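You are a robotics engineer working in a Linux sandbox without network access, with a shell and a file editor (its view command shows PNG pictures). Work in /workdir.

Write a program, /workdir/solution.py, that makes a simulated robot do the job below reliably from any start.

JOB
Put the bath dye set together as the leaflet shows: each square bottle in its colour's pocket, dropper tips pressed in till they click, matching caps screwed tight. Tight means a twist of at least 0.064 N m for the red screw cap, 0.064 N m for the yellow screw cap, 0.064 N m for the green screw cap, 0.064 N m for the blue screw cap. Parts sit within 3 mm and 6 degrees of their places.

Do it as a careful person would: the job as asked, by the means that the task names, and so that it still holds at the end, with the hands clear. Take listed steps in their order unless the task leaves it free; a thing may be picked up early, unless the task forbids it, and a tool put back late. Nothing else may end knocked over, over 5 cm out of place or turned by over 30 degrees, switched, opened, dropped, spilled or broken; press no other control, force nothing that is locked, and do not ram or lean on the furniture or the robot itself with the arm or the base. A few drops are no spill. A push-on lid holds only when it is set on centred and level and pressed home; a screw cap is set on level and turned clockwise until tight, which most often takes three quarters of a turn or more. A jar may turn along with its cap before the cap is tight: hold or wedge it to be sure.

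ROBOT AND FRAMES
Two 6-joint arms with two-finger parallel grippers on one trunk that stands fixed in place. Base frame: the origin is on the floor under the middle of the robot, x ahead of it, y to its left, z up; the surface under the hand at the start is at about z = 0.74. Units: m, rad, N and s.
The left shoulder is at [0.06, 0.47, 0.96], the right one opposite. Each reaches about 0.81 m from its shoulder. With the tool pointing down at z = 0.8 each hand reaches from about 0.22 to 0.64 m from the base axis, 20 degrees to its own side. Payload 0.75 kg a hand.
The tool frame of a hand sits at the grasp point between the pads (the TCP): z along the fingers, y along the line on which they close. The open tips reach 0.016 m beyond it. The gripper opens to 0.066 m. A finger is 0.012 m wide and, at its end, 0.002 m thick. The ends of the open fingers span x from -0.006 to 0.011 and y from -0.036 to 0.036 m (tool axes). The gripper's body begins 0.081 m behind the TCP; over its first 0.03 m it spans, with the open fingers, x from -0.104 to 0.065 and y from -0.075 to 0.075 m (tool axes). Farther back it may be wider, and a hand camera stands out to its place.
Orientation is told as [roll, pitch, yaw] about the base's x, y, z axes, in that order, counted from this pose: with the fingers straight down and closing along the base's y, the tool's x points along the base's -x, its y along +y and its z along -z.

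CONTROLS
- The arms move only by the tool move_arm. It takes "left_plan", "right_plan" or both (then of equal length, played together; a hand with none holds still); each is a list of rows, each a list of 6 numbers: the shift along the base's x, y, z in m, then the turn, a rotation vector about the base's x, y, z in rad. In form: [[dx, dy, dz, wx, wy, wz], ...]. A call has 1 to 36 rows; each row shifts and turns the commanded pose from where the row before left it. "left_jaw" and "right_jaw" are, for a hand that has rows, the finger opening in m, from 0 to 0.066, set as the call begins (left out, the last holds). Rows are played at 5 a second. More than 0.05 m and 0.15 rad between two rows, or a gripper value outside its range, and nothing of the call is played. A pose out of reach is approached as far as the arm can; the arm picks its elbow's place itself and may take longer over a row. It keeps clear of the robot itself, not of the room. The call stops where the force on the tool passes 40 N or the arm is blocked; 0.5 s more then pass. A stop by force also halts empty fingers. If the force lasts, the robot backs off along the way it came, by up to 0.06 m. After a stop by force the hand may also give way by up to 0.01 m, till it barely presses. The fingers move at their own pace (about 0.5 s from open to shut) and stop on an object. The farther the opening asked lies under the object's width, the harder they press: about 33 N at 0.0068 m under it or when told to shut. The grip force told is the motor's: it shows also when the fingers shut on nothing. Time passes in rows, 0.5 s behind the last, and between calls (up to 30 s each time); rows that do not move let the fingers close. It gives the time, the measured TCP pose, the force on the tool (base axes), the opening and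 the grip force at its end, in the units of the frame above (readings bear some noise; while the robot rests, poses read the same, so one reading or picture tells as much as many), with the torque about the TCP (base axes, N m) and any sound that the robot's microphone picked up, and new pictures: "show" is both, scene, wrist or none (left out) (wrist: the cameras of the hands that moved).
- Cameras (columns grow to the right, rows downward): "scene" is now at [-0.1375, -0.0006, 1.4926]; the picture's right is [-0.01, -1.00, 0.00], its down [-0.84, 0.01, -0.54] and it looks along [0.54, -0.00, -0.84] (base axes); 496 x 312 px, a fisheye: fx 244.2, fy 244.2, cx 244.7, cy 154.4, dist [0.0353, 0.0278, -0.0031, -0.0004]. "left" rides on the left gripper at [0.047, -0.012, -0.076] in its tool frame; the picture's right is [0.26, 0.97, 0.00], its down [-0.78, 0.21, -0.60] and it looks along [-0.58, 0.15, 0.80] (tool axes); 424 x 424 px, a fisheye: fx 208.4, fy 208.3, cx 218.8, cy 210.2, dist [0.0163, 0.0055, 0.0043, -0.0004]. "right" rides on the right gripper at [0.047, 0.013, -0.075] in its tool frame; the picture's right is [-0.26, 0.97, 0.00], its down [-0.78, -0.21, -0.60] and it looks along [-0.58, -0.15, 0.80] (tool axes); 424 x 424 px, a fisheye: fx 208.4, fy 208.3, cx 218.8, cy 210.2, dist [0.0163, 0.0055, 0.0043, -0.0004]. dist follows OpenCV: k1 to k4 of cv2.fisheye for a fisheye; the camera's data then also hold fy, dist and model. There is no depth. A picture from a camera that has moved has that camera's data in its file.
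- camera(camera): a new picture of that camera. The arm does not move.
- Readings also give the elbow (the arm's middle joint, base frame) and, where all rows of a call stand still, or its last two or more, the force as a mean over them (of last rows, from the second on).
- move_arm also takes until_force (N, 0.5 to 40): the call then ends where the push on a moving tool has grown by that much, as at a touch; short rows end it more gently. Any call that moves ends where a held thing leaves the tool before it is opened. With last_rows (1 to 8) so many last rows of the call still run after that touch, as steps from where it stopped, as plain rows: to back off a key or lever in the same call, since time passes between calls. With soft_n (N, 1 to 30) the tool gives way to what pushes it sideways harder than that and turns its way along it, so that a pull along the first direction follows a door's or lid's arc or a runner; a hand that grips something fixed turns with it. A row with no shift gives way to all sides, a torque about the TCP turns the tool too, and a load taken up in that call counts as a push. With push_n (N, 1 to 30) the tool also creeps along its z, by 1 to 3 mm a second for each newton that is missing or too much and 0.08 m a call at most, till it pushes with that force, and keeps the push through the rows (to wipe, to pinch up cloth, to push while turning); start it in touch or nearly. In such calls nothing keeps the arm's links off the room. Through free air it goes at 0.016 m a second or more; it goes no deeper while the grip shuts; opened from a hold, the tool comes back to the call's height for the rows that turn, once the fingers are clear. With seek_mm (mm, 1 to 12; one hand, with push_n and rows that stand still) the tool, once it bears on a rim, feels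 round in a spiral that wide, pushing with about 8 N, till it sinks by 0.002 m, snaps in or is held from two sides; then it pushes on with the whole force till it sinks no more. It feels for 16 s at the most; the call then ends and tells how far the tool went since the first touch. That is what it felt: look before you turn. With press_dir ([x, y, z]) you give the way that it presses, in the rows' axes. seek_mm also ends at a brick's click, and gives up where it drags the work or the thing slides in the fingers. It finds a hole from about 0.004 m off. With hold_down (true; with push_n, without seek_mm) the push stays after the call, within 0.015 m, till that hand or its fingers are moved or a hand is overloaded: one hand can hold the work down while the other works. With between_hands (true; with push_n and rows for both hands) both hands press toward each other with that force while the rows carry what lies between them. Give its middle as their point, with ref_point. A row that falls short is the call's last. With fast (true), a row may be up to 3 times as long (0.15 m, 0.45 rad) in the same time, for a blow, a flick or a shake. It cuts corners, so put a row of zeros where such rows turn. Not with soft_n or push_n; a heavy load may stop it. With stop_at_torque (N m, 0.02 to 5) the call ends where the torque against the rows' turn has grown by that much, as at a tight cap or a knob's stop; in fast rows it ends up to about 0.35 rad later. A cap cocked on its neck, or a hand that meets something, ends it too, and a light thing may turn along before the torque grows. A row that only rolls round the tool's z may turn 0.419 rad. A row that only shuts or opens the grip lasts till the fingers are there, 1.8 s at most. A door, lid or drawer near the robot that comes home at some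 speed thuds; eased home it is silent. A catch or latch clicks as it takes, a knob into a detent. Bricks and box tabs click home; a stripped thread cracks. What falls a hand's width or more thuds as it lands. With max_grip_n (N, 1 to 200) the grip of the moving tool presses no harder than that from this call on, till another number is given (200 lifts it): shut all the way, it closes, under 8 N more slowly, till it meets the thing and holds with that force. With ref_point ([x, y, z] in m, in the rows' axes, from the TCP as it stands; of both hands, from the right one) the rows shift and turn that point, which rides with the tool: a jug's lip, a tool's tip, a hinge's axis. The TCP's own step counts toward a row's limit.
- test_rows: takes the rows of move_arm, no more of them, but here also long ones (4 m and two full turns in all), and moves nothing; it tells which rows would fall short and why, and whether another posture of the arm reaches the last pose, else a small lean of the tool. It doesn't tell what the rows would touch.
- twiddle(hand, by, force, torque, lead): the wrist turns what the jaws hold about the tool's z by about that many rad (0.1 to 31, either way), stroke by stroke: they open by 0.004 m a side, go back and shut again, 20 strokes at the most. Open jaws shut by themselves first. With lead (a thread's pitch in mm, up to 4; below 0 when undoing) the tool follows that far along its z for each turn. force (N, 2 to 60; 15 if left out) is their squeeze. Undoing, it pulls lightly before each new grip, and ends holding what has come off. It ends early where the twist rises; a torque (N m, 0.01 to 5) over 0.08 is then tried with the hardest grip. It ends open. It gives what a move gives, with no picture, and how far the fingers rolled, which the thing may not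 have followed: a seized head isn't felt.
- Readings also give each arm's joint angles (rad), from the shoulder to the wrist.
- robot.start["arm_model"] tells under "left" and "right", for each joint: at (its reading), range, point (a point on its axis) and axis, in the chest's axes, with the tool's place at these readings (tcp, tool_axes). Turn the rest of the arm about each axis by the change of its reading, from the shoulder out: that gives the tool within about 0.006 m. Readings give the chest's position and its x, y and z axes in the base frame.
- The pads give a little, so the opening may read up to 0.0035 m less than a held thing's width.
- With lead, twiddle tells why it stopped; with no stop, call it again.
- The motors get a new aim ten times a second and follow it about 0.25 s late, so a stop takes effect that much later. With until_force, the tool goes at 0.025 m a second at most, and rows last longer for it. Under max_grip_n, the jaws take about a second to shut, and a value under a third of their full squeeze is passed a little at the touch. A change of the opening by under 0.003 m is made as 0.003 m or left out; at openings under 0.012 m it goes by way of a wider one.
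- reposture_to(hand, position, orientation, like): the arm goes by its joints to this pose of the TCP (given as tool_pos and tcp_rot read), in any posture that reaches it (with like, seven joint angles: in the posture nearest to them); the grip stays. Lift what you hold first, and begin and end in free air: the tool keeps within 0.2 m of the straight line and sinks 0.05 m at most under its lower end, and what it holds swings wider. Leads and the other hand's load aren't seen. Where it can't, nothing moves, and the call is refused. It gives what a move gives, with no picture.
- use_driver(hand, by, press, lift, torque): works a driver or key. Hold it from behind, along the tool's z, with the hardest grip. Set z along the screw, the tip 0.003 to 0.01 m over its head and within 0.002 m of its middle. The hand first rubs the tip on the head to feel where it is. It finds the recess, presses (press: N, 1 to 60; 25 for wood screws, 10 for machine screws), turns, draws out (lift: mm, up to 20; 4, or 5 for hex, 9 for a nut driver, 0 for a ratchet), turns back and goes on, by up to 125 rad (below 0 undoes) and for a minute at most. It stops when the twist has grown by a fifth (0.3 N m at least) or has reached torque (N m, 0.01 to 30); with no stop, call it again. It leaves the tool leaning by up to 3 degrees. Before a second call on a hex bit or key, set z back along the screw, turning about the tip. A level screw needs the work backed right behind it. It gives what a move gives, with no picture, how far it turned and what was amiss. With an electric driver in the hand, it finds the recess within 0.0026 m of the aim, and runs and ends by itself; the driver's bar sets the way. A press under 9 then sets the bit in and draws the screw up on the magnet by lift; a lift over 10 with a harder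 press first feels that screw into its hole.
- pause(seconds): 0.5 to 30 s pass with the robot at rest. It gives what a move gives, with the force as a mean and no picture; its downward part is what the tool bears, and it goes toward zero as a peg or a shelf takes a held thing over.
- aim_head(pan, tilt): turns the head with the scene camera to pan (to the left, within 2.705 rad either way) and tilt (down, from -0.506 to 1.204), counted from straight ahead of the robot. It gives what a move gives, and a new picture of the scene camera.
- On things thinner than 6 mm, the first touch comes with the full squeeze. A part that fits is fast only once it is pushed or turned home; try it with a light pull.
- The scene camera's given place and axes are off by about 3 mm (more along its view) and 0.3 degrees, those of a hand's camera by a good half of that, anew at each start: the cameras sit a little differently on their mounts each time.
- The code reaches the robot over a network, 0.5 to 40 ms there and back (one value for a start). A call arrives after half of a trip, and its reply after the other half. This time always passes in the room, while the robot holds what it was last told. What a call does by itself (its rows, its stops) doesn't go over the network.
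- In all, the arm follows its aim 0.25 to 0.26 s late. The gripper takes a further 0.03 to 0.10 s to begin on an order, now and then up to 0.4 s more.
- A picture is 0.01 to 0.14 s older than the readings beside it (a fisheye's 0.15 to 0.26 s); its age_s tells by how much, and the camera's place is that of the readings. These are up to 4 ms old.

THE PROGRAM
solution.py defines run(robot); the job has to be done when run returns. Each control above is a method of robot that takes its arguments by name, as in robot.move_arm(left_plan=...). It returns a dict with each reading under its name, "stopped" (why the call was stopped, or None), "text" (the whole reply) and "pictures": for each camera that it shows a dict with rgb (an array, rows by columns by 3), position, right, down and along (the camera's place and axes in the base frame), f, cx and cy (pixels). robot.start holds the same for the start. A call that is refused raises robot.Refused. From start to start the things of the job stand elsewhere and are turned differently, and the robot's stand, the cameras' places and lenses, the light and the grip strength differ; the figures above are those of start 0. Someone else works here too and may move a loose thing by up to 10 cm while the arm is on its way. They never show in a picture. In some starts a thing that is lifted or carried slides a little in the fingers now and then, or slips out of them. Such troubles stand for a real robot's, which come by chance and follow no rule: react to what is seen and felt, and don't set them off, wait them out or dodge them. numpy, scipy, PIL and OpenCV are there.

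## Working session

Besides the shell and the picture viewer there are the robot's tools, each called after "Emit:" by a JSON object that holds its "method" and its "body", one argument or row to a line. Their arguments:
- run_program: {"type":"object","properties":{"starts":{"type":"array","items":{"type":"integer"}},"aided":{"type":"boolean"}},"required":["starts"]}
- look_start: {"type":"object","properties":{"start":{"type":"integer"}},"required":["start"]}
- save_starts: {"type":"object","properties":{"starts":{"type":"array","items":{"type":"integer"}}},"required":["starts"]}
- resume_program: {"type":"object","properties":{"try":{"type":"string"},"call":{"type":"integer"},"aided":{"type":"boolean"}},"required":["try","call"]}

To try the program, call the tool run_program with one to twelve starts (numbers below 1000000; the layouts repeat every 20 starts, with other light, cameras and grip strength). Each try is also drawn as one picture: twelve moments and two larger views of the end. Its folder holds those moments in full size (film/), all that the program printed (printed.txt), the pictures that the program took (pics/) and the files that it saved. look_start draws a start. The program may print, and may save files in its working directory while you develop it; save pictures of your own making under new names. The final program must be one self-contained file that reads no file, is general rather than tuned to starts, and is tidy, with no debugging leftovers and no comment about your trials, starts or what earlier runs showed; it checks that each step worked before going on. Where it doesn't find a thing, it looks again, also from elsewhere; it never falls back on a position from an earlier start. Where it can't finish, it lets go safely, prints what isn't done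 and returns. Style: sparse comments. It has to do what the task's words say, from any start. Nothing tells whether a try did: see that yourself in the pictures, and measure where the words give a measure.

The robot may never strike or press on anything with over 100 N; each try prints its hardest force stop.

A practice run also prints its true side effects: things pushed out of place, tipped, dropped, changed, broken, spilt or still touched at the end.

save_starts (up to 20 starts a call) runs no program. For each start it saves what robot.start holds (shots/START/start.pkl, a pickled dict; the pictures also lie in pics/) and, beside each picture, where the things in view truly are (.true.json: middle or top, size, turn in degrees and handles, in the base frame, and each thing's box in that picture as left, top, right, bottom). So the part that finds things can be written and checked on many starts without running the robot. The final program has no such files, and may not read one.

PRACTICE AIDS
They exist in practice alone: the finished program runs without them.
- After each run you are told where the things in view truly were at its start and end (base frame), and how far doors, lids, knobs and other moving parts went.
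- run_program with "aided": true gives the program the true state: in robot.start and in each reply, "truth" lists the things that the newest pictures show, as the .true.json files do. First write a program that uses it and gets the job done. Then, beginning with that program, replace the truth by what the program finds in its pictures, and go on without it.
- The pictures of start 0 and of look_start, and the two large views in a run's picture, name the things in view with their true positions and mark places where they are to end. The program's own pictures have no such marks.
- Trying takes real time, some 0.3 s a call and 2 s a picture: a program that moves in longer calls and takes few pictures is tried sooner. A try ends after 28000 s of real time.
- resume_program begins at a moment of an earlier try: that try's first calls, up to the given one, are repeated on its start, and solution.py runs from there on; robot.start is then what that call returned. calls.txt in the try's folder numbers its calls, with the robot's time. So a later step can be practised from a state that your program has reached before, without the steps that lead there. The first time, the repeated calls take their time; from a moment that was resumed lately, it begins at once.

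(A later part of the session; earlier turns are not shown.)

Emit:
{"method": "run_program", "body": {
  "starts": [1,5,9,10,12,13,7,8,16],
  "aided": true
}}

```text
start 1: the program ran to its end; ended at 1256 s after 956 calls; force stops 0; side effects: none; picture: runs/029_start1/film.png
truly, at the start (base frame, m): dye stand middle [0.435, 0.13, 0.757], turned -90.0 degrees; red stock bottle middle [0.326, 0.353, 0.782], turned -89.0 degrees; yellow stock bottle middle [0.33, 0.485, 0.782], turned -97.0 degrees; green stock bottle middle [0.324, 0.287, 0.782], turned -88.0 degrees; blue stock bottle middle [0.328, 0.419, 0.782], turned -94.0 degrees; dropper tip middle [0.398, -0.091, 0.764], turned -80.0 degrees; red screw cap middle [0.345, -0.156, 0.764], turned -80.0 degrees; dropper tip middle [0.408, -0.146, 0.764], turned -80.0 degrees; yellow screw cap middle [0.367, -0.274, 0.764], turned -80.0 degrees; dropper tip middle [0.418, -0.202, 0.764], turned -80.0 degrees; green screw cap middle [0.335, -0.097, 0.764], turned -80.0 degrees; dropper tip middle [0.428, -0.257, 0.764], turned -80.0 degrees; blue screw cap middle [0.356, -0.215, 0.764], turned -80.0 degrees; cap tray middle [0.378, -0.18, 0.748], turned -80.0 degrees; measuring jug middle [0.565, -0.075, 0.812], turned -90.0 degrees; bath bomb middle [0.62, -0.25, 0.768], turned -90.0 degrees
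truly, at the end (base frame, m): dye stand middle [0.435, 0.134, 0.757], turned -90.0 degrees; red stock bottle middle [0.443, 0.227, 0.788], turned -92.0 degrees; yellow stock bottle middle [0.443, 0.165, 0.788], turned -93.0 degrees; green stock bottle middle [0.442, 0.103, 0.788], turned -3.0 degrees; blue stock bottle middle [0.442, 0.041, 0.788], turned 177.0 degrees; red screw cap middle [0.443, 0.227, 0.833], turned 138.0 degrees; yellow screw cap middle [0.443, 0.165, 0.833], turned 99.0 degrees; green screw cap middle [0.442, 0.103, 0.833], turned -81.0 degrees; blue screw cap middle [0.442, 0.041, 0.833], turned 104.0 degrees; bottle tray middle [0.327, 0.386, 0.745], turned -92.0 degrees; dye set leaflet middle [0.515, 0.48, 0.873], turned -90.0 degrees; cap tray middle [0.379, -0.179, 0.748], turned -80.0 degrees; drying tray middle [0.582, -0.325, 0.747], turned -90.0 degrees; bath bomb middle [0.61, -0.405, 0.768], turned -90.0 degrees
truly, parts that move: mould lid turns from 0 (shut) to 172 (open) degrees: -0 at the start, -0 to -0 on the way, -0 at the end
1.57  39.5  835.82] F [4.4, -5.8, 0.6] Mz 0.0 gap 27.3 g 10.5
[934 1226.9]       bear 0.0 left p [442.14  39.44 841.63] err [-0.53 -0.11  2.34] [-0.04 -0.13  0.29] F [3.5, -4.0, 0.0] Mz 0.02 gap 27.3 g 10.7 q5 0.78 lag -2.1 strain -0.003
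[935 1228.6]       bear 0.0 left p [442.34  39.25 843.63] err [-0.03  0.37  4.7 ] [-0.07 -0.17  0.87] F [-3.5, 5.6, -2.6] Mz 0.05 gap 27.3 g 10.6 q5 0.04 lag 6.8 strain 0.066
[936 1230.4]       bear 0.0 left p [441.66  38.32 840.02] err [-0.03 -0.28  1.45] [-0.25 -0.32  0.47] F [-2.3, 1.7, -0.6] Mz 0.01 gap 27.3 g 10.8 q5 -0.72 lag 0.5 strain 0.008
[937 1231.3]       bear 0.0 left p [441.26  38.42 840.03] err [-0.18 -0.2   1.57] [-0.13 -0.23  0.3 ] F [-2.9, 2.7, -1.4] Mz -0.02 gap 27.3 g 10.5 q5 -0.97 lag -2.2 strain -0.023
[938 1232.2]       bear 0.0 left p [441.06  38.43 840.33] err [-0.15 -0.28  1.99] [-0.08 -0.14  0.7 ] F [-2.7, 3.0, -2.8] Mz 0.07 gap 27.3 g 10.7 q5 -1.21 lag 4.5 strain 0.062
[939 1233.1]       bear 0.0 left p [441.06  38.53 840.33] err [ 0.05 -0.32  2.09] [-0.01 -0.13  1.21] F [2.2, -2.0, 0.4] Mz 0.13 gap 27.3 g 10.4 q5 -1.45 lag 13.6 strain 0.147
[941 1235.0]    open left p [441.17  38.61 837.12] F [1.3, -1.4, -0.5] Mz -0.03 gap 40.3 g 0.1
[942 1237.9]       bear 0 left p [441.05  38.33 840.53] err [-1.23 -0.48  2.29] [-0.07 -0.17 -0.58] F [-1.6, 3.2, -1.1] Mz -0.03 gap 40.3 g 0.1 q5 -0.09 lag -15.8 strain -0.110
[944 1239.6]    settled left p [441.94  37.94 838.72] err [-0.4  -0.91  0.48] [-0.08 -0.12 -0.08] F [-9.0, 8.8, 0.2] Mz 0.0 gap 40.3 g 0.1
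[946 1243.2]    shut left p [441.74  38.14 838.03] F [5.1, -4.1, -0.3] Mz -0.01 gap 27.0 g 11.4
[947 1244.2]       bear 0.0 left p [442.05  38.44 837.73] err [-0.09 -0.27 -0.51] [ 0.08 -0.11  1.03] F [-0.9, 0.6, 0.0] Mz 0.13 gap 26.7 g 10.8 q5 -0.24 lag 11.7 strain 0.135
[949 1246.1]    open left p [442.04  39.14 838.04] F [-1.9, 3.1, -0.5] Mz 0.01 gap 39.6 g 0.1
[949 1246.1]    screwed 12.875
[952 1248.8]    v93 fit sight_stand 194/210 at [434.52 132.92 774.67] moved [-0.06 -0.11  0.21] [-0.09  0.06 -0.02]
[952 1248.8]       cap rate 0.70 [-0.4  0.4  0.8]
[952 1248.8]    v93 fit sight_cap 108/155 at [441.55  39.78 813.86] moved [-0.11  0.26  0.27] [-0.1   0.39 -0.  ]
[952 1248.8]    cap height 0.3
[952 1248.8]    tightened blue screw cap [0.442, 0.041, 0.833] y104 t0
[954 1250.8]    open left p [438.88  43.56 883.12] F [-2.1, 2.0, -1.9] Mz -0.01 gap 51.7 g 0.1
The set is complete.
[956 1256.0] max rss MB 138 cpu 79.287450087
[956 1256.0] END pictures 95

start 5: the program ran to its end; ended at 1181 s after 872 calls; force stops 0; side effects: none; picture: runs/029_start5/film.png
truly, at the start (base frame, m): dye stand middle [0.467, 0.019, 0.757], turned -93.0 degrees; red stock bottle middle [0.382, 0.3, 0.782], turned -87.0 degrees; yellow stock bottle middle [0.382, 0.432, 0.782], turned -95.0 degrees; green stock bottle middle [0.382, 0.234, 0.782], turned -86.0 degrees; blue stock bottle middle [0.382, 0.366, 0.782], turned -92.0 degrees; dropper tip middle [0.419, -0.193, 0.764], turned -90.0 degrees; red screw cap middle [0.357, -0.248, 0.764], turned -90.0 degrees; dropper tip middle [0.42, -0.249, 0.764], turned -90.0 degrees; yellow screw cap middle [0.358, -0.368, 0.764], turned -90.0 degrees; dropper tip middle [0.42, -0.305, 0.764], turned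 -90.0 degrees; green screw cap middle [0.356, -0.188, 0.764], turned -90.0 degrees; dropper tip middle [0.421, -0.361, 0.764], turned -90.0 degrees; blue screw cap middle [0.357, -0.308, 0.764], turned -90.0 degrees; cap tray middle [0.385, -0.277, 0.748], turned -90.0 degrees; spare cup middle [0.615, -0.01, 0.763], turned -90.0 degrees; bottle tray middle [0.382, 0.333, 0.745], turned -90.0 degrees
truly, at the end (base frame, m): dye stand middle [0.391, -0.001, 0.757], turned -92.0 degrees; red stock bottle middle [0.402, 0.091, 0.788], turned -4.0 degrees; yellow stock bottle middle [0.4, 0.03, 0.788], turned -95.0 degrees; green stock bottle middle [0.398, -0.032, 0.788], turned -5.0 degrees; blue stock bottle middle [0.396, -0.094, 0.788], turned -5.0 degrees; dropper tip middle [0.398, -0.032, 0.834], turned -93.0 degrees; red screw cap middle [0.402, 0.091, 0.833], turned 130.0 degrees; dropper tip middle [0.396, -0.094, 0.834], turned -94.0 degrees; yellow screw cap middle [0.4, 0.03, 0.833], turned 101.0 degrees; green screw cap middle [0.398, -0.032, 0.833], turned -94.0 degrees; blue screw cap middle [0.396, -0.094, 0.833], turned -94.0 degrees; bottle tray middle [0.382, 0.333, 0.745], turned -90.0 degrees; cap tray middle [0.386, -0.276, 0.748], turned -89.0 degrees; dye set leaflet middle [0.565, 0.38, 0.873], turned -90.0 degrees
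 bear 0.0 right p [397.86 -92.1  836.12] err [ 0.    0.16 -1.55] [-0.02 -0.1   0.54] F [2.7, 4.0, 2.5] Mz 0.02 gap 26.8 g 10.8 q5 1.15 lag 4.6 strain 0.038
[855 1154.3]       bear 0.0 right p [398.05 -92.51 836.1 ] err [ 0.3  -0.02 -1.47] [-0.13 -0.19  0.55] F [3.7, 2.4, 2.0] Mz 0.1 gap 26.8 g 10.3 q5 1.40 lag 3.4 strain 0.070
[856 1155.2]       bear 0.0 right p [397.94 -92.8  835.9 ] err [ 0.35 -0.12 -1.67] [-0.2  -0.1   1.08] F [2.1, 2.7, 1.4] Mz 0.15 gap 26.5 g 12.9 q5 1.64 lag 13.1 strain 0.154
[858 1157.1]    open right p [397.46 -92.61 835.4 ] F [-1.3, -1.4, 0.0] Mz 0.02 gap 39.5 g 0.0
[859 1159.9]       bear 0 right p [396.36 -92.05 835.86] err [-1.48 -0.42 -1.71] [ 0.08  0.23 -0.25] F [-1.7, -1.2, -1.5] Mz -0.03 gap 39.5 g 0.0 q5 0.52 lag -6.0 strain -0.051
[860 1160.8]    settled right p [397.34 -91.76 837.05] err [-0.48 -0.19 -0.52] [-0.07  0.22 -0.08] F [-6.2, -6.5, 1.1] Mz -0.01 gap 39.5 g 0.1
[862 1164.1]    shut right p [397.67 -91.29 836.33] F [3.8, 5.0, 1.9] Mz -0.02 gap 27.0 g 12.4
[863 1165.0]       bear 0.0 right p [397.66 -91.99 836.53] err [-0.22 -0.18 -1.04] [ 0.08 -0.03  1.2 ] F [1.3, 1.0, 0.4] Mz 0.15 gap 26.8 g 11.0 q5 0.68 lag 18.0 strain 0.183
[865 1166.7]    open right p [398.1  -91.21 835.53] F [3.2, 3.6, 0.1] Mz 0.0 gap 39.8 g 0.0
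[865 1166.7]    screwed 13.125
[868 1169.4]    v86 fit sight_stand 253/318 at [391.3    1.06 774.89] moved [-1.32  0.58  0.58] [-0.03  0.15  0.03]
[868 1169.4]       cap rate 0.78 [ 0.4 -0.4 -0.1]
[868 1169.4]    v86 fit sight_cap 99/155 at [395.48 -92.05 814.08] moved [-0.29 -0.7   0.88] [-0.07  0.02 -0.  ]
[868 1169.4]    cap height 0.9
[868 1169.4]    tightened blue screw cap [0.396, -0.094, 0.833] y-94 t0
[870 1173.2]    match 0.85 [392.  -1. 774.] yaw -90.0
[870 1173.2]    v87 fit find_stand 260/316 at [391.44  -0.01 774.08] moved [-0.56  0.99  0.08] [ 0.02  0.03 -1.86]
Trying again: the stand's old place is not free.
[871 1173.2]    match 0.85 [392.  -1. 774.] yaw -90.0
[871 1173.2]    v88 fit find_stand 261/315 at [391.38  -0.03 774.07] moved [-0.62  0.97  0.07] [ 0.01  0.03 -1.79]
Trying again: the stand's old place is not free.
[872 1173.2]    match 0.84 [392.  -1. 774.] yaw -90.0
[872 1173.2]    v89 fit find_stand 264/316 at [391.39  -0.06 774.1 ] moved [-0.61  0.94  0.1 ] [ 0.02  0.05 -1.79]
Trying again: the stand's old place is not free.
Stopped: the stand could not be put back where it stood.
The set is complete.
[872 1173.2] max rss MB 142 cpu 84.000355562
[872 1173.2] END pictures 91

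start 9: the program ran to its end; ended at 1207 s after 910 calls; force stops 0; side effects: none; picture: runs/029_start9/film.png
truly, at the start (base frame, m): dye stand middle [0.334, 0.168, 0.757], turned 91.0 degrees; red stock bottle middle [0.293, 0.471, 0.782], turned -84.0 degrees; yellow stock bottle middle [0.287, 0.603, 0.782], turned -92.0 degrees; green stock bottle middle [0.296, 0.405, 0.782], turned -83.0 degrees; blue stock bottle middle [0.29, 0.537, 0.782], turned -89.0 degrees; dropper tip middle [0.338, -0.07, 0.764], turned -90.0 degrees; red screw cap middle [0.275, -0.124, 0.764], turned -90.0 degrees; dropper tip middle [0.338, -0.126, 0.764], turned -90.0 degrees; yellow screw cap middle [0.275, -0.244, 0.764], turned -90.0 degrees; dropper tip middle [0.338, -0.182, 0.764], turned -90.0 degrees; green screw cap middle [0.275, -0.064, 0.764], turned -90.0 degrees; dropper tip middle [0.338, -0.238, 0.764], turned -90.0 degrees; blue screw cap middle [0.275, -0.184, 0.764], turned -90.0 degrees; spare cup middle [0.515, 0.14, 0.763], turned -90.0 degrees; spare cup middle [0.53, 0.24, 0.763], turned -90.0 degrees; cap tray middle [0.303, -0.154, 0.748], turned -90.0 degrees
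truly, at the end (base frame, m): dye stand middle [0.334, 0.168, 0.757], turned 91.0 degrees; red stock bottle middle [0.328, 0.075, 0.788], turned -1.0 degrees; yellow stock bottle middle [0.327, 0.137, 0.788], turned -91.0 degrees; green stock bottle middle [0.325, 0.199, 0.788], turned -2.0 degrees; blue stock bottle middle [0.324, 0.261, 0.788], turned 179.0 degrees; red screw cap middle [0.328, 0.075, 0.833], turned 132.0 degrees; yellow screw cap middle [0.327, 0.137, 0.833], turned 132.0 degrees; green screw cap middle [0.325, 0.199, 0.833], turned -92.0 degrees; blue screw cap middle [0.324, 0.261, 0.833], turned 89.0 degrees; bottle tray middle [0.291, 0.504, 0.745], turned -87.0 degrees; dye set leaflet middle [0.465, 0.53, 0.873], turned -90.0 degrees; cap tray middle [0.303, -0.153, 0.748], turned -90.0 degrees; spare cup middle [0.53, 0.24, 0.763], turned -90.0 degrees; bath bomb middle [0.56, -0.355, 0.768], turned -90.0 degrees; drying tray middle [0.532, -0.275, 0.747], turned -90.0 degrees; bath bomb middle [0.575, -0.28, 0.768], turned -90.0 degrees
.01] F [-2.0, 0.9, 0.1] Mz 0.0 gap 27.0 g 12.7 q5 -0.16 lag 4.8 strain 0.029
[888 1180.2]       bear 0.0 left p [322.88 261.63 836.2 ] err [ 0.48 -0.83 -0.68] [-0.4  -0.36  0.06] F [-1.6, 0.7, 0.3] Mz 0.04 gap 27.0 g 11.7 q5 -0.41 lag 4.6 strain 0.048
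[889 1181.1]       bear 0.0 left p [322.87 261.32 836.1 ] err [ 0.71 -1.04 -0.67] [-0.45 -0.32 -0.11] F [-0.8, 0.7, -0.2] Mz 0.0 gap 27.0 g 12.1 q5 -0.66 lag -0.1 strain -0.000
[890 1182.1]       bear 0.0 left p [322.38 261.43 836.11] err [ 0.47 -0.91 -0.54] [-0.36 -0.36  0.01] F [-0.3, 1.4, 0.6] Mz -0.01 gap 27.0 g 12.5 q5 -0.91 lag 4.9 strain 0.025
[891 1183.1]       bear 0.0 left p [322.07 261.41 835.7 ] err [ 0.4  -0.96 -0.83] [-0.53 -0.27  0.18] F [0.1, -0.1, 1.1] Mz -0.01 gap 27.0 g 12.3 q5 -1.16 lag 2.9 strain 0.012
[892 1184.0]       bear 0.0 left p [321.98 261.43 835.41] err [ 0.55 -1.04 -1.  ] [-0.34 -0.36  0.24] F [0.0, 0.0, 2.0] Mz 0.06 gap 26.6 g 11.6 q5 -1.40 lag 9.5 strain 0.087
[893 1185.1]       bear 0.0 left p [321.77 261.62 835.21] err [ 0.53 -1.   -1.17] [-0.38 -0.12  0.58] F [-0.1, 1.4, 0.8] Mz 0.11 gap 26.6 g 12.3 q5 -1.65 lag 10.5 strain 0.118
[895 1187.0]    open left p [322.86 260.11 835.06] F [-0.1, -0.9, 1.6] Mz 0.04 gap 39.5 g 0.0
[896 1189.8]       bear 0 left p [322.07 262.02 835.01] err [-0.33 -0.44 -1.37] [-0.33 -0.25 -0.52] F [-1.5, 0.5, 0.4] Mz 0.0 gap 39.5 g 0.1 q5 -0.41 lag -5.2 strain -0.031
[898 1191.4]    settled left p [323.09 261.94 835.92] err [ 0.63 -0.55 -0.46] [-0.15 -0.3   0.09] F [-2.0, 0.3, -0.2] Mz 0.01 gap 39.5 g 0.2
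[900 1194.7]    shut left p [323.09 261.94 835.82] F [1.1, 0.0, 3.6] Mz -0.01 gap 27.4 g 11.6
[901 1195.7]       bear 0.0 left p [323.08 262.24 835.72] err [ 0.84 -0.15 -0.66] [-0.14 -0.2   0.58] F [-0.2, -0.6, 2.0] Mz 0.07 gap 27.0 g 9.6 q5 -0.57 lag 17.0 strain 0.137
[903 1197.5]    open left p [322.86 262.83 835.72] F [0.0, -0.7, 1.3] Mz 0.01 gap 39.5 g 0.0
[903 1197.5]    screwed 13.0
[906 1200.4]    v85 fit sight_stand 215/221 at [332.41 170.77 773.61] moved [ 0.42  0.48 -0.21] [ 0.48 -0.05 -0.1 ]
[906 1200.4]       cap rate 0.73 [-0.4  0.4  0.8]
[906 1200.4]    v85 fit sight_cap 99/155 at [322.48 263.43 813.24] moved [-0.01 -0.03  1.3 ] [ 0.01  0.17 -0.  ]
[906 1200.4]    cap height 1.3
[906 1200.4]    tightened blue screw cap [0.324, 0.261, 0.833] y89 t0
[908 1202.6]    open left p [320.   265.42 883.96] F [0.7, -1.4, -0.1] Mz 0.01 gap 51.7 g 0.1
The set is complete.
[910 1206.8] max rss MB 134 cpu 64.485363089
[910 1206.8] END pictures 87

start 10: the program ran to its end; ended at 1122 s after 939 calls; force stops 0; side effects: none; picture: runs/029_start10/film.png
truly, at the start (base frame, m): dye stand middle [0.322, 0.069, 0.757], turned -89.0 degrees; red stock bottle middle [0.224, 0.385, 0.782], turned -83.0 degrees; yellow stock bottle middle [0.215, 0.517, 0.782], turned -91.0 degrees; green stock bottle middle [0.228, 0.319, 0.782], turned -82.0 degrees; blue stock bottle middle [0.22, 0.451, 0.782], turned -88.0 degrees; dropper tip middle [0.289, -0.13, 0.764], turned -84.0 degrees; red screw cap middle [0.232, -0.191, 0.764], turned -84.0 degrees; dropper tip middle [0.295, -0.186, 0.764], turned -84.0 degrees; yellow screw cap middle [0.246, -0.31, 0.764], turned -84.0 degrees; dropper tip middle [0.302, -0.242, 0.764], turned -84.0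 degrees; green screw cap middle [0.226, -0.131, 0.764], turned -84.0 degrees; dropper tip middle [0.308, -0.297, 0.764], turned -84.0 degrees; blue screw cap middle [0.239, -0.251, 0.764], turned -84.0 degrees; measuring jug middle [0.465, -0.125, 0.812], turned -90.0 degrees; bath bomb middle [0.52, -0.3, 0.768], turned -90.0 degrees; cap tray middle [0.264, -0.218, 0.748], turned -84.0 degrees
truly, at the end (base frame, m): dye stand middle [0.322, 0.069, 0.757], turned -89.0 degrees; red stock bottle middle [0.329, 0.162, 0.788], turned -92.0 degrees; yellow stock bottle middle [0.33, 0.1, 0.788], turned 178.0 degrees; green stock bottle middle [0.331, 0.038, 0.788], turned -2.0 degrees; blue stock bottle middle [0.331, -0.024, 0.788], turned 178.0 degrees; red screw cap middle [0.329, 0.162, 0.833], turned 134.0 degrees; dropper tip middle [0.331, -0.024, 0.834], turned -82.0 degrees; yellow screw cap middle [0.33, 0.1, 0.836], turned 143.0 degrees; green screw cap middle [0.331, 0.038, 0.833], turned -85.0 degrees; dropper tip middle [0.331, 0.038, 0.834], turned -80.0 degrees; blue screw cap middle [0.331, -0.024, 0.833], turned -85.0 degrees; bottle tray middle [0.222, 0.418, 0.745], turned -86.0 degrees; dye set leaflet middle [0.415, 0.43, 0.873], turned -90.0 degrees; cap tray middle [0.264, -0.217, 0.748], turned -83.0 degrees; drying tray middle [0.482, -0.375, 0.747], turned -90.0 degrees; bath bomb middle [0.51, -0.455, 0.768], turned -90.0 degrees
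17 1093.3]       bear 0.0 right p [331.99 -24.43 839.19] err [-0.96  1.31  1.04] [-0.06 -0.04  1.49] F [-0.3, 2.0, -0.1] Mz 0.26 gap 26.6 g 12.1 q5 1.82 lag 15.6 strain 0.224
[919 1095.1]    open right p [332.39 -24.33 839.09] F [2.1, 3.2, 0.0] Mz -0.02 gap 39.6 g 0.0
[920 1097.5]       bear 0 right p [331.99 -24.94 836.99] err [-1.2  -0.14 -1.16] [ 0.16 -0.28 -0.46] F [1.9, 1.6, -1.6] Mz 0.02 gap 39.6 g 0.1 q5 0.83 lag -18.6 strain -0.102
[922 1099.2]    settled right p [332.98 -25.43 837.79] err [-0.19 -0.7  -0.35] [ 0.01 -0.02 -0.08] F [-3.5, -5.3, -0.4] Mz -0.04 gap 39.6 g 0.0
[924 1102.4]    shut right p [333.09 -24.53 838.19] F [-2.1, -1.5, -0.3] Mz 0.0 gap 26.6 g 12.8
[925 1103.8]       bear 0.0 right p [332.98 -24.53 838.39] err [-0.24  0.44  0.24] [ 0.24 -0.07  0.92] F [-1.6, -2.2, -2.0] Mz 0.15 gap 27.4 g 11.9 q5 0.98 lag 4.5 strain 0.102
[926 1104.8]       bear 0.0 right p [332.88 -24.73 838.59] err [-0.33  0.49  0.45] [ 0.08 -0.    0.75] F [-2.8, -3.1, -0.3] Mz 0.13 gap 26.6 g 10.0 q5 1.24 lag 1.0 strain 0.071
[927 1105.7]       bear 0.0 right p [332.58 -25.03 838.89] err [-0.56  0.43  0.74] [ 0.   -0.08  1.26] F [-1.2, -1.5, -1.1] Mz 0.17 gap 27.4 g 12.9 q5 1.48 lag 8.2 strain 0.134
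[929 1107.5]    open right p [332.98 -25.03 838.99] F [-0.5, -0.1, -1.6] Mz -0.01 gap 40.3 g 0.0
[930 1109.5]       bear 0 right p [332.88 -25.23 839.29] err [-0.28 -0.53  1.14] [-0.08 -0.1  -0.46] F [-0.1, 0.6, 0.0] Mz -0.04 gap 40.3 g 0.1 q5 0.74 lag -21.2 strain -0.147
[930 1109.5]    settled right p [332.88 -25.23 839.29] err [-0.28 -0.53  1.14] [-0.08 -0.1  -0.46] F [-0.1, 0.6, 0.0] Mz -0.04 gap 40.3 g 0.1
[932 1112.9]    shut right p [332.98 -25.14 839.69] F [-0.8, -0.1, 0.2] Mz 0.03 gap 26.6 g 12.8
[933 1113.9]       bear 0.0 right p [332.58 -24.64 839.89] err [-0.64  0.32  1.74] [-0.03 -0.2   1.38] F [-3.1, -3.0, 0.3] Mz 0.19 gap 27.4 g 14.7 q5 0.96 lag 8.7 strain 0.147
[935 1115.7]    open right p [333.09 -24.64 839.59] F [1.5, 3.3, 0.4] Mz -0.02 gap 40.3 g 0.0
[935 1115.7]    screwed 14.0
[938 1118.5]    v82 fit sight_stand 231/273 at [322.78  68.15 774.7 ] moved [-0.42 -0.06  0.26] [ 0.09 -0.03 -0.05]
[938 1118.5]       cap rate 0.75 [ 0.4  0.4 -0.1]
[938 1118.5]    v82 fit sight_cap 114/155 at [331.77 -24.63 814.17] moved [0.04 0.57 0.91] [-0.21 -0.01 -0.  ]
[938 1118.5]    cap height 0.9
[938 1118.5]    tightened blue screw cap [0.331, -0.024, 0.833] y-85 t0
The set is complete.
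[939 1122.4] max rss MB 143 cpu 63.278502171
[939 1122.4] END pictures 84

start 12: the program ran to its end; ended at 1196 s after 862 calls; force stops 0; side effects: none; picture: runs/029_start12/film.png
truly, at the start (base frame, m): dye stand middle [0.477, 0.076, 0.757], turned -89.0 degrees; red stock bottle middle [0.376, 0.343, 0.782], turned -78.0 degrees; yellow stock bottle middle [0.354, 0.473, 0.782], turned -86.0 degrees; green stock bottle middle [0.386, 0.278, 0.782], turned -77.0 degrees; blue stock bottle middle [0.365, 0.408, 0.782], turned -83.0 degrees; dropper tip middle [0.42, -0.13, 0.764], turned -91.0 degrees; red screw cap middle [0.356, -0.184, 0.764], turned -91.0 degrees; dropper tip middle [0.419, -0.186, 0.764], turned -91.0 degrees; yellow screw cap middle [0.355, -0.304, 0.764], turned -91.0 degrees; dropper tip middle [0.418, -0.242, 0.764], turned -91.0 degrees; green screw cap middle [0.357, -0.124, 0.764], turned -91.0 degrees; dropper tip middle [0.418, -0.298, 0.764], turned -91.0 degrees; blue screw cap middle [0.355, -0.244, 0.764], turned -91.0 degrees; cap tray middle [0.384, -0.214, 0.748], turned -91.0 degrees; measuring jug middle [0.615, -0.125, 0.812], turned -90.0 degrees; spare cup middle [0.615, 0.04, 0.763], turned -90.0 degrees
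truly, at the end (base frame, m): dye stand middle [0.394, 0.062, 0.757], turned -88.0 degrees; red stock bottle middle [0.399, 0.155, 0.788], turned -1.0 degrees; yellow stock bottle middle [0.401, 0.093, 0.788], turned -91.0 degrees; green stock bottle middle [0.403, 0.031, 0.788], turned -1.0 degrees; blue stock bottle middle [0.404, -0.031, 0.788], turned 179.0 degrees; red screw cap middle [0.399, 0.155, 0.833], turned 133.0 degrees; dropper tip middle [0.404, -0.031, 0.834], turned -91.0 degrees; yellow screw cap middle [0.401, 0.093, 0.833], turned 133.0 degrees; green screw cap middle [0.403, 0.031, 0.833], turned 90.0 degrees; blue screw cap middle [0.404, -0.031, 0.833], turned -91.0 degrees; bottle tray middle [0.37, 0.375, 0.745], turned -81.0 degrees; cap tray middle [0.384, -0.214, 0.748], turned -91.0 degrees; dye set leaflet middle [0.565, 0.43, 0.873], turned -90.0 degrees
1  0.23 -0.26] [ 0.27 -0.05 -0.37] F [4.9, 4.1, 0.0] Mz 0.04 gap 39.7 g 0.1 q5 -0.14 lag -0.3 strain 0.018
[843 1164.6]    settled right p [407.72 -29.4  837.8 ] err [-0.32  0.81  0.15] [ 0.2  -0.1  -0.21] F [-6.4, -8.4, 0.1] Mz -0.01 gap 39.7 g 0.0
[845 1168.3]    shut right p [408.01 -28.99 837.7 ] F [4.4, 5.4, -0.7] Mz 0.0 gap 26.7 g 12.9
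[846 1169.2]       bear 0.0 right p [408.22 -29.49 837.71] err [-0.03  0.86  0.09] [ 0.2  -0.13  0.89] F [5.6, 5.4, 0.5] Mz 0.18 gap 26.7 g 13.1 q5 0.02 lag 16.8 strain 0.191
[848 1171.1]    open right p [408.41 -29.29 837.62] F [4.5, 5.1, 0.5] Mz 0.01 gap 39.7 g 0.0
[849 1173.9]       bear 0 right p [406.97 -31.04 837.27] err [-0.11 -0.81 -0.35] [-0.18  0.25 -0.31] F [-2.6, -3.3, -1.7] Mz 0.0 gap 39.7 g 0.0 q5 -1.22 lag -1.6 strain -0.010
[850 1174.8]    settled right p [406.65 -30.33 837.57] err [-0.37 -0.07 -0.05] [-0.02  0.21 -0.16] F [6.9, 7.9, -1.3] Mz 0.02 gap 39.7 g 0.0
[852 1178.1]    shut right p [406.43 -29.85 837.43] F [1.7, 3.3, 0.6] Mz -0.01 gap 27.3 g 12.1
[853 1179.1]       bear 0.0 right p [406.75 -30.22 837.49] err [-0.5  -0.07 -0.13] [0.   0.1  0.75] F [0.4, 1.6, 0.9] Mz 0.08 gap 27.0 g 12.4 q5 -1.05 lag 14.4 strain 0.127
[855 1180.9]    open right p [406.75 -30.22 837.59] F [0.6, 2.3, 0.0] Mz 0.03 gap 40.0 g 0.1
[855 1180.9]    screwed 13.0
[858 1183.7]    v89 fit sight_stand 291/314 at [396.94  60.35 774.18] moved [ 0.33 -0.48 -0.25] [-0.22  0.16 -0.1 ]
[858 1183.7]       cap rate 0.74 [ 0.4 -0.4 -1. ]
[858 1183.7]    v89 fit sight_cap 111/155 at [407.9  -31.64 812.64] moved [ 0.02 -0.22 -0.05] [ 0.06 -0.18  0.  ]
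[858 1183.7]    cap height -0.0
[858 1183.7]    tightened blue screw cap [0.404, -0.031, 0.833] y-91 t0
[860 1188.0]    match 0.84 [395.  62. 774.] yaw -90.0
[860 1188.0]    v90 fit find_stand 251/309 at [394.14  63.37 774.14] moved [-0.86  1.37  0.14] [0.03 0.01 1.86]
Trying again: the stand's old place is not free.
[861 1188.0]    match 0.84 [395.  62. 774.] yaw -90.0
[861 1188.0]    v91 fit find_stand 252/308 at [394.17  63.38 774.14] moved [-0.83  1.38  0.14] [0.07 0.01 1.95]
Trying again: the stand's old place is not free.
[862 1188.0]    match 0.84 [395.  62. 774.] yaw -90.0
[862 1188.0]    v92 fit find_stand 251/308 at [394.12  63.43 774.15] moved [-0.88  1.43  0.15] [0.03 0.03 1.92]
Trying again: the stand's old place is not free.
Stopped: the stand could not be put back where it stood.
The set is complete.
[862 1188.0] max rss MB 140 cpu 80.716587926
[862 1188.0] END pictures 94

start 13: the program ran to its end; ended at 64 s after 36 calls; force stops 0; side effects: none; picture: runs/029_start13/film.png
truly, at the start (base frame, m): dye stand middle [0.512, 0.023, 0.757], turned -90.0 degrees; red stock bottle middle [0.445, 0.326, 0.782], turned -83.0 degrees; yellow stock bottle middle [0.436, 0.458, 0.782], turned -91.0 degrees; green stock bottle middle [0.45, 0.26, 0.782], turned -82.0 degrees; blue stock bottle middle [0.441, 0.392, 0.782], turned -88.0 degrees; dropper tip middle [0.518, -0.191, 0.764], turned -93.0 degrees; red screw cap middle [0.453, -0.242, 0.764], turned -93.0 degrees; dropper tip middle [0.516, -0.247, 0.764], turned -93.0 degrees; yellow screw cap middle [0.447, -0.362, 0.764], turned -93.0 degrees; dropper tip middle [0.513, -0.303, 0.764], turned -93.0 degrees; green screw cap middle [0.456, -0.182, 0.764], turned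 -93.0 degrees; dropper tip middle [0.51, -0.359, 0.764], turned -93.0 degrees; blue screw cap middle [0.45, -0.302, 0.764], turned -93.0 degrees; cap tray middle [0.479, -0.273, 0.748], turned -93.0 degrees; bottle tray middle [0.443, 0.359, 0.745], turned -86.0 degrees; measuring jug middle [0.665, -0.175, 0.812], turned -90.0 degrees
truly, at the end (base frame, m): dye stand middle [0.512, 0.023, 0.757], turned -90.0 degrees; red stock bottle middle [0.445, 0.326, 0.782], turned -83.0 degrees; yellow stock bottle middle [0.436, 0.458, 0.782], turned -91.0 degrees; green stock bottle middle [0.45, 0.26, 0.782], turned -82.0 degrees; blue stock bottle middle [0.441, 0.392, 0.782], turned -88.0 degrees; dropper tip middle [0.518, -0.191, 0.764], turned -93.0 degrees; red screw cap middle [0.453, -0.242, 0.764], turned -93.0 degrees; dropper tip middle [0.516, -0.247, 0.764], turned -93.0 degrees; yellow screw cap middle [0.447, -0.362, 0.764], turned -93.0 degrees; dropper tip middle [0.513, -0.303, 0.764], turned -93.0 degrees; green screw cap middle [0.456, -0.182, 0.764], turned -93.0 degrees; dropper tip middle [0.51, -0.359, 0.764], turned -93.0 degrees; blue screw cap middle [0.45, -0.302, 0.764], turned -93.0 degrees; bottle tray middle [0.443, 0.359, 0.745], turned -86.0 degrees; cap tray middle [0.479, -0.273, 0.748], turned -93.0 degrees; dye set leaflet middle [0.615, 0.38, 0.873], turned -90.0 degrees
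8.5] left offsets [-0.87 -0.03 -0.1   0.7   0.43 -2.73] stand [515.67  26.51 774.16] yaw -89.7 misfit 1.0
[19 33.6]    match 0.75 [518.  29. 774.] yaw -90.0
[19 33.6]    v5 fit find_stand 474/534 at [517.91  28.02 774.36] moved [-0.09 -0.98  0.36] [0.06 0.2  0.07]
[22 42.9]    v6 fit fit_mount 99/112 at [ 2.21  2.18 -0.84] moved [ 2.21  2.18 -0.84] [-0.01  0.02  0.01]
[22 42.9]    match 0.56 [513.94  17.89 774.  ] yaw -86.9
[22 42.9]    v6 fit calibrate 442/505 at [514.64  17.89 770.57] moved [ 0.7  -0.   -3.43] [-3.07 -0.   -1.96]
[22 42.9] right offsets [-0.29 -0.05  0.02  1.94 -1.96  0.89] stand [518.18  29.49 774.06] yaw -89.9 misfit 0.6
[25 45.7]    v7 fit fit_mount 108/112 at [-0.01  0.03  0.05] moved [-0.01  0.03  0.05] [-0.01  0.01  0.01]
[25 45.7]    v7 fit calibrate 285/433 at [517.19  29.29 776.15] moved [-0.99 -0.2   2.09] [-0.31  2.17  0.04]
[25 45.7] right offsets [-0.07  0.29 -0.47  1.59 -2.19  1.6 ] stand [519.32  31.98 774.33] yaw -90.3 misfit 3.4
[28 50.5]    v8 fit fit_mount 112/112 at [ 0.02 -0.02 -0.07] moved [ 0.02 -0.02 -0.07] [-0.01  0.02 -0.01]
[28 50.5]    v8 fit calibrate 386/534 at [518.3   32.53 773.57] moved [-1.03  0.55 -0.76] [-0.16 -0.83  0.09]
[28 50.5] right offsets [-0.49  0.21 -0.48  2.27 -1.84  0.51] stand [518.79  29.84 774.32] yaw -89.7 misfit 4.1
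[31 54.1]    v9 fit fit_mount 112/112 at [ 0.02 -0.   -0.01] moved [ 0.02 -0.   -0.01] [-0.01  0.02  0.01]
[31 54.1]    v9 fit calibrate 399/534 at [517.74  30.35 774.11] moved [-1.05  0.5  -0.22] [-0.04 -0.69  0.07]
[31 54.1] right offsets [-0.74  0.23 -0.56  2.74 -1.54  0.01] stand [518.08  28.71 774.35] yaw -89.4 misfit 4.8
[34 58.6]    v10 fit fit_mount 112/112 at [ 0.01  0.   -0.01] moved [ 0.01  0.   -0.01] [-0.    0.02  0.01]
[34 58.6]    v10 fit calibrate 265/437 at [518.41  29.46 775.69] moved [-0.38 -0.38  1.37] [0.08 1.88 0.07]
[34 58.6] right offsets [-0.37  0.35 -0.71  2.05 -1.91  0.78] stand [519.45  30.76 774.43] yaw -89.8 misfit 3.7
[36 63.9]    match 0.76 [515.  26. 774.] yaw -90.0
[36 63.9]    v11 fit find_stand 464/534 at [516.42  27.13 774.34] moved [1.42 1.13 0.34] [0.02 0.15 0.09]
[36 63.9] SNAP red bottle
Stopped: the stand can't be brought into reach.
Not done: red bottle, yellow bottle, green bottle, blue bottle, dropper tip of the red bottle, dropper tip of the yellow bottle, dropper tip of the green bottle, dropper tip of the blue bottle, red cap, yellow cap, green cap, blue cap.
[36 63.9] max rss MB 133 cpu 20.538769261
[36 63.9] END pictures 13

start 7: the program ran to its end; ended at 1125 s after 897 calls; force stops 0; side effects: none; picture: runs/029_start7/film.png
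truly, at the start (base frame, m): dye stand middle [0.331, -0.03, 0.757], turned -94.0 degrees; red stock bottle middle [0.222, 0.261, 0.782], turned -85.0 degrees; yellow stock bottle middle [0.217, 0.393, 0.782], turned -93.0 degrees; green stock bottle middle [0.225, 0.195, 0.782], turned -84.0 degrees; blue stock bottle middle [0.22, 0.327, 0.782], turned -90.0 degrees; dropper tip middle [0.334, -0.273, 0.764], turned -90.0 degrees; red screw cap middle [0.271, -0.327, 0.764], turned -90.0 degrees; dropper tip middle [0.334, -0.329, 0.764], turned -90.0 degrees; yellow screw cap middle [0.27, -0.447, 0.764], turned -90.0 degrees; dropper tip middle [0.334, -0.385, 0.764], turned -90.0 degrees; green screw cap middle [0.271, -0.267, 0.764], turned -90.0 degrees; dropper tip middle [0.333, -0.441, 0.764], turned -90.0 degrees; blue screw cap middle [0.271, -0.387, 0.764], turned -90.0 degrees; spare cup middle [0.465, -0.06, 0.763], turned -90.0 degrees; spare cup middle [0.48, 0.04, 0.763], turned -90.0 degrees; measuring jug middle [0.465, -0.225, 0.812], turned -90.0 degrees
truly, at the end (base frame, m): dye stand middle [0.331, -0.03, 0.757], turned -94.0 degrees; red stock bottle middle [0.345, 0.062, 0.788], turned -6.0 degrees; yellow stock bottle middle [0.341, 0.0, 0.788], turned -6.0 degrees; green stock bottle middle [0.337, -0.062, 0.788], turned -7.0 degrees; blue stock bottle middle [0.333, -0.123, 0.788], turned -6.0 degrees; red screw cap middle [0.345, 0.062, 0.833], turned 134.0 degrees; dropper tip middle [0.337, -0.062, 0.834], turned -96.0 degrees; yellow screw cap middle [0.341, 0.0, 0.833], turned -54.0 degrees; dropper tip middle [0.333, -0.123, 0.834], turned -96.0 degrees; green screw cap middle [0.337, -0.062, 0.833], turned -96.0 degrees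; dropper tip middle [0.341, 0.0, 0.834], turned -86.0 degrees; blue screw cap middle [0.333, -0.123, 0.833], turned -95.0 degrees; dye set leaflet middle [0.399, 0.329, 0.873], turned -89.0 degrees; cap tray middle [0.301, -0.358, 0.748], turned -90.0 degrees; bottle tray middle [0.221, 0.294, 0.745], turned -88.0 degrees; measuring jug middle [0.465, -0.225, 0.812], turned -90.0 degrees
truly, parts that move: mould lid turns from 0 (shut) to 172 (open) degrees: -0 at the start, -0 to -0 on the way, -0 at the end
 -1.0, 0.9] Mz -0.03 gap 40.3 g 0.0 q5 -0.21 lag 0.8 strain -0.010
[875 1095.5]    settled right p [ 337.14 -123.27  838.77] err [ 0.63  0.08 -0.76] [ 0.08 -0.11 -0.14] F [1.3, 1.3, -2.2] Mz 0.0 gap 40.3 g 0.0
[877 1098.8]    shut right p [ 337.73 -123.65  838.79] F [2.2, 1.8, 1.1] Mz 0.03 gap 27.4 g 11.6
[878 1101.1]       bear 0.0 right p [ 336.65 -124.76  838.87] err [-0.36 -0.88 -0.3 ] [-0.36 -0.2   0.92] F [-0.3, -1.8, -2.2] Mz 0.02 gap 27.3 g 12.4 q5 0.46 lag 6.9 strain 0.051
[879 1102.1]       bear 0.0 right p [ 336.66 -124.87  838.96] err [-0.42 -0.75 -0.09] [-0.34 -0.08  0.63] F [-1.4, -1.7, -2.1] Mz 0.02 gap 27.3 g 12.0 q5 0.71 lag 3.6 strain 0.032
[880 1103.0]       bear 0.0 right p [ 336.66 -124.87  839.06] err [-0.43 -0.5   0.13] [-0.36 -0.1   0.87] F [-1.3, -2.0, 0.7] Mz 0.05 gap 27.3 g 11.5 q5 0.96 lag 6.8 strain 0.066
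[881 1104.0]       bear 0.0 right p [ 336.56 -124.97  839.06] err [-0.46 -0.36  0.24] [-0.46 -0.05  0.98] F [0.5, 1.6, 0.6] Mz 0.08 gap 27.3 g 11.4 q5 1.21 lag 8.1 strain 0.089
[882 1104.9]       bear 0.0 right p [ 336.66 -125.17  838.96] err [-0.25 -0.34  0.24] [-0.46 -0.05  1.44] F [1.2, -0.3, 0.7] Mz 0.14 gap 27.3 g 11.5 q5 1.45 lag 16.5 strain 0.169
[884 1106.8]    open right p [ 336.86 -125.06  839.16] F [-1.0, -1.0, -1.1] Mz -0.01 gap 40.3 g 0.1
[885 1109.8]       bear 0 right p [ 338.23 -122.96  839.69] err [1.44 0.59 0.97] [ 0.23 -0.32 -0.07] F [0.6, 0.2, 0.9] Mz -0.02 gap 40.3 g 0.0 q5 0.07 lag -4.2 strain -0.035
[888 1112.4]    settled right p [ 337.03 -123.18  840.97] err [0.29 0.32 2.25] [ 0.25 -0.19 -0.16] F [1.6, 1.8, -2.8] Mz -0.02 gap 40.3 g 0.0
[890 1115.8]    shut right p [ 337.42 -123.65  840.8 ] F [2.0, 2.7, 0.1] Mz 0.0 gap 26.9 g 11.2
[891 1117.3]       bear 0.0 right p [ 336.54 -124.28  840.56] err [-0.36 -0.59  1.84] [ 0.   -0.18  1.31] F [-0.6, 0.3, 0.0] Mz 0.28 gap 26.7 g 12.0 q5 0.23 lag 16.8 strain 0.241
[893 1119.2]    open right p [ 336.85 -124.58  840.66] F [0.3, -0.3, -0.8] Mz -0.03 gap 39.7 g 0.1
[893 1119.2]    screwed 12.875
[896 1122.0]    v77 fit sight_stand 187/224 at [333.81 -31.78 774.91] moved [-0.47 -0.16 -0.06] [-0.08  0.14 -0.01]
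[896 1122.0]       cap rate 0.66 [-0.4 -0.4 -0.1]
[896 1122.0]    v77 fit sight_cap 99/156 at [ 335.7  -124.53  813.9 ] moved [-0.05 -0.15  0.11] [0.4  0.07 0.  ]
[896 1122.0]    cap height 0.1
[896 1122.0]    tightened blue screw cap [0.333, -0.123, 0.833] y-95 t0
The set is complete.
[897 1125.5] max rss MB 140 cpu 60.608861598
[897 1125.5] END pictures 79

start 8: the program ran to its end; ended at 237 s after 152 calls; force stops 0; side effects: stock yellow is still touched; picture: runs/029_start8/film.png
truly, at the start (base frame, m): dye stand middle [0.329, 0.126, 0.757], turned -88.0 degrees; red stock bottle middle [0.229, 0.398, 0.782], turned -79.0 degrees; yellow stock bottle middle [0.212, 0.529, 0.782], turned -87.0 degrees; green stock bottle middle [0.238, 0.333, 0.782], turned -78.0 degrees; blue stock bottle middle [0.221, 0.464, 0.782], turned -84.0 degrees; dropper tip middle [0.296, -0.1, 0.764], turned -91.0 degrees; red screw cap middle [0.231, -0.153, 0.764], turned -91.0 degrees; dropper tip middle [0.294, -0.156, 0.764], turned -91.0 degrees; yellow screw cap middle [0.228, -0.273, 0.764], turned -91.0 degrees; dropper tip middle [0.293, -0.212, 0.764], turned -91.0 degrees; green screw cap middle [0.233, -0.093, 0.764], turned -91.0 degrees; dropper tip middle [0.291, -0.268, 0.764], turned -91.0 degrees; blue screw cap middle [0.23, -0.213, 0.764], turned -91.0 degrees; measuring jug middle [0.465, -0.075, 0.812], turned -90.0 degrees; cap tray middle [0.259, -0.183, 0.748], turned -91.0 degrees; bath bomb middle [0.52, -0.25, 0.768], turned -90.0 degrees
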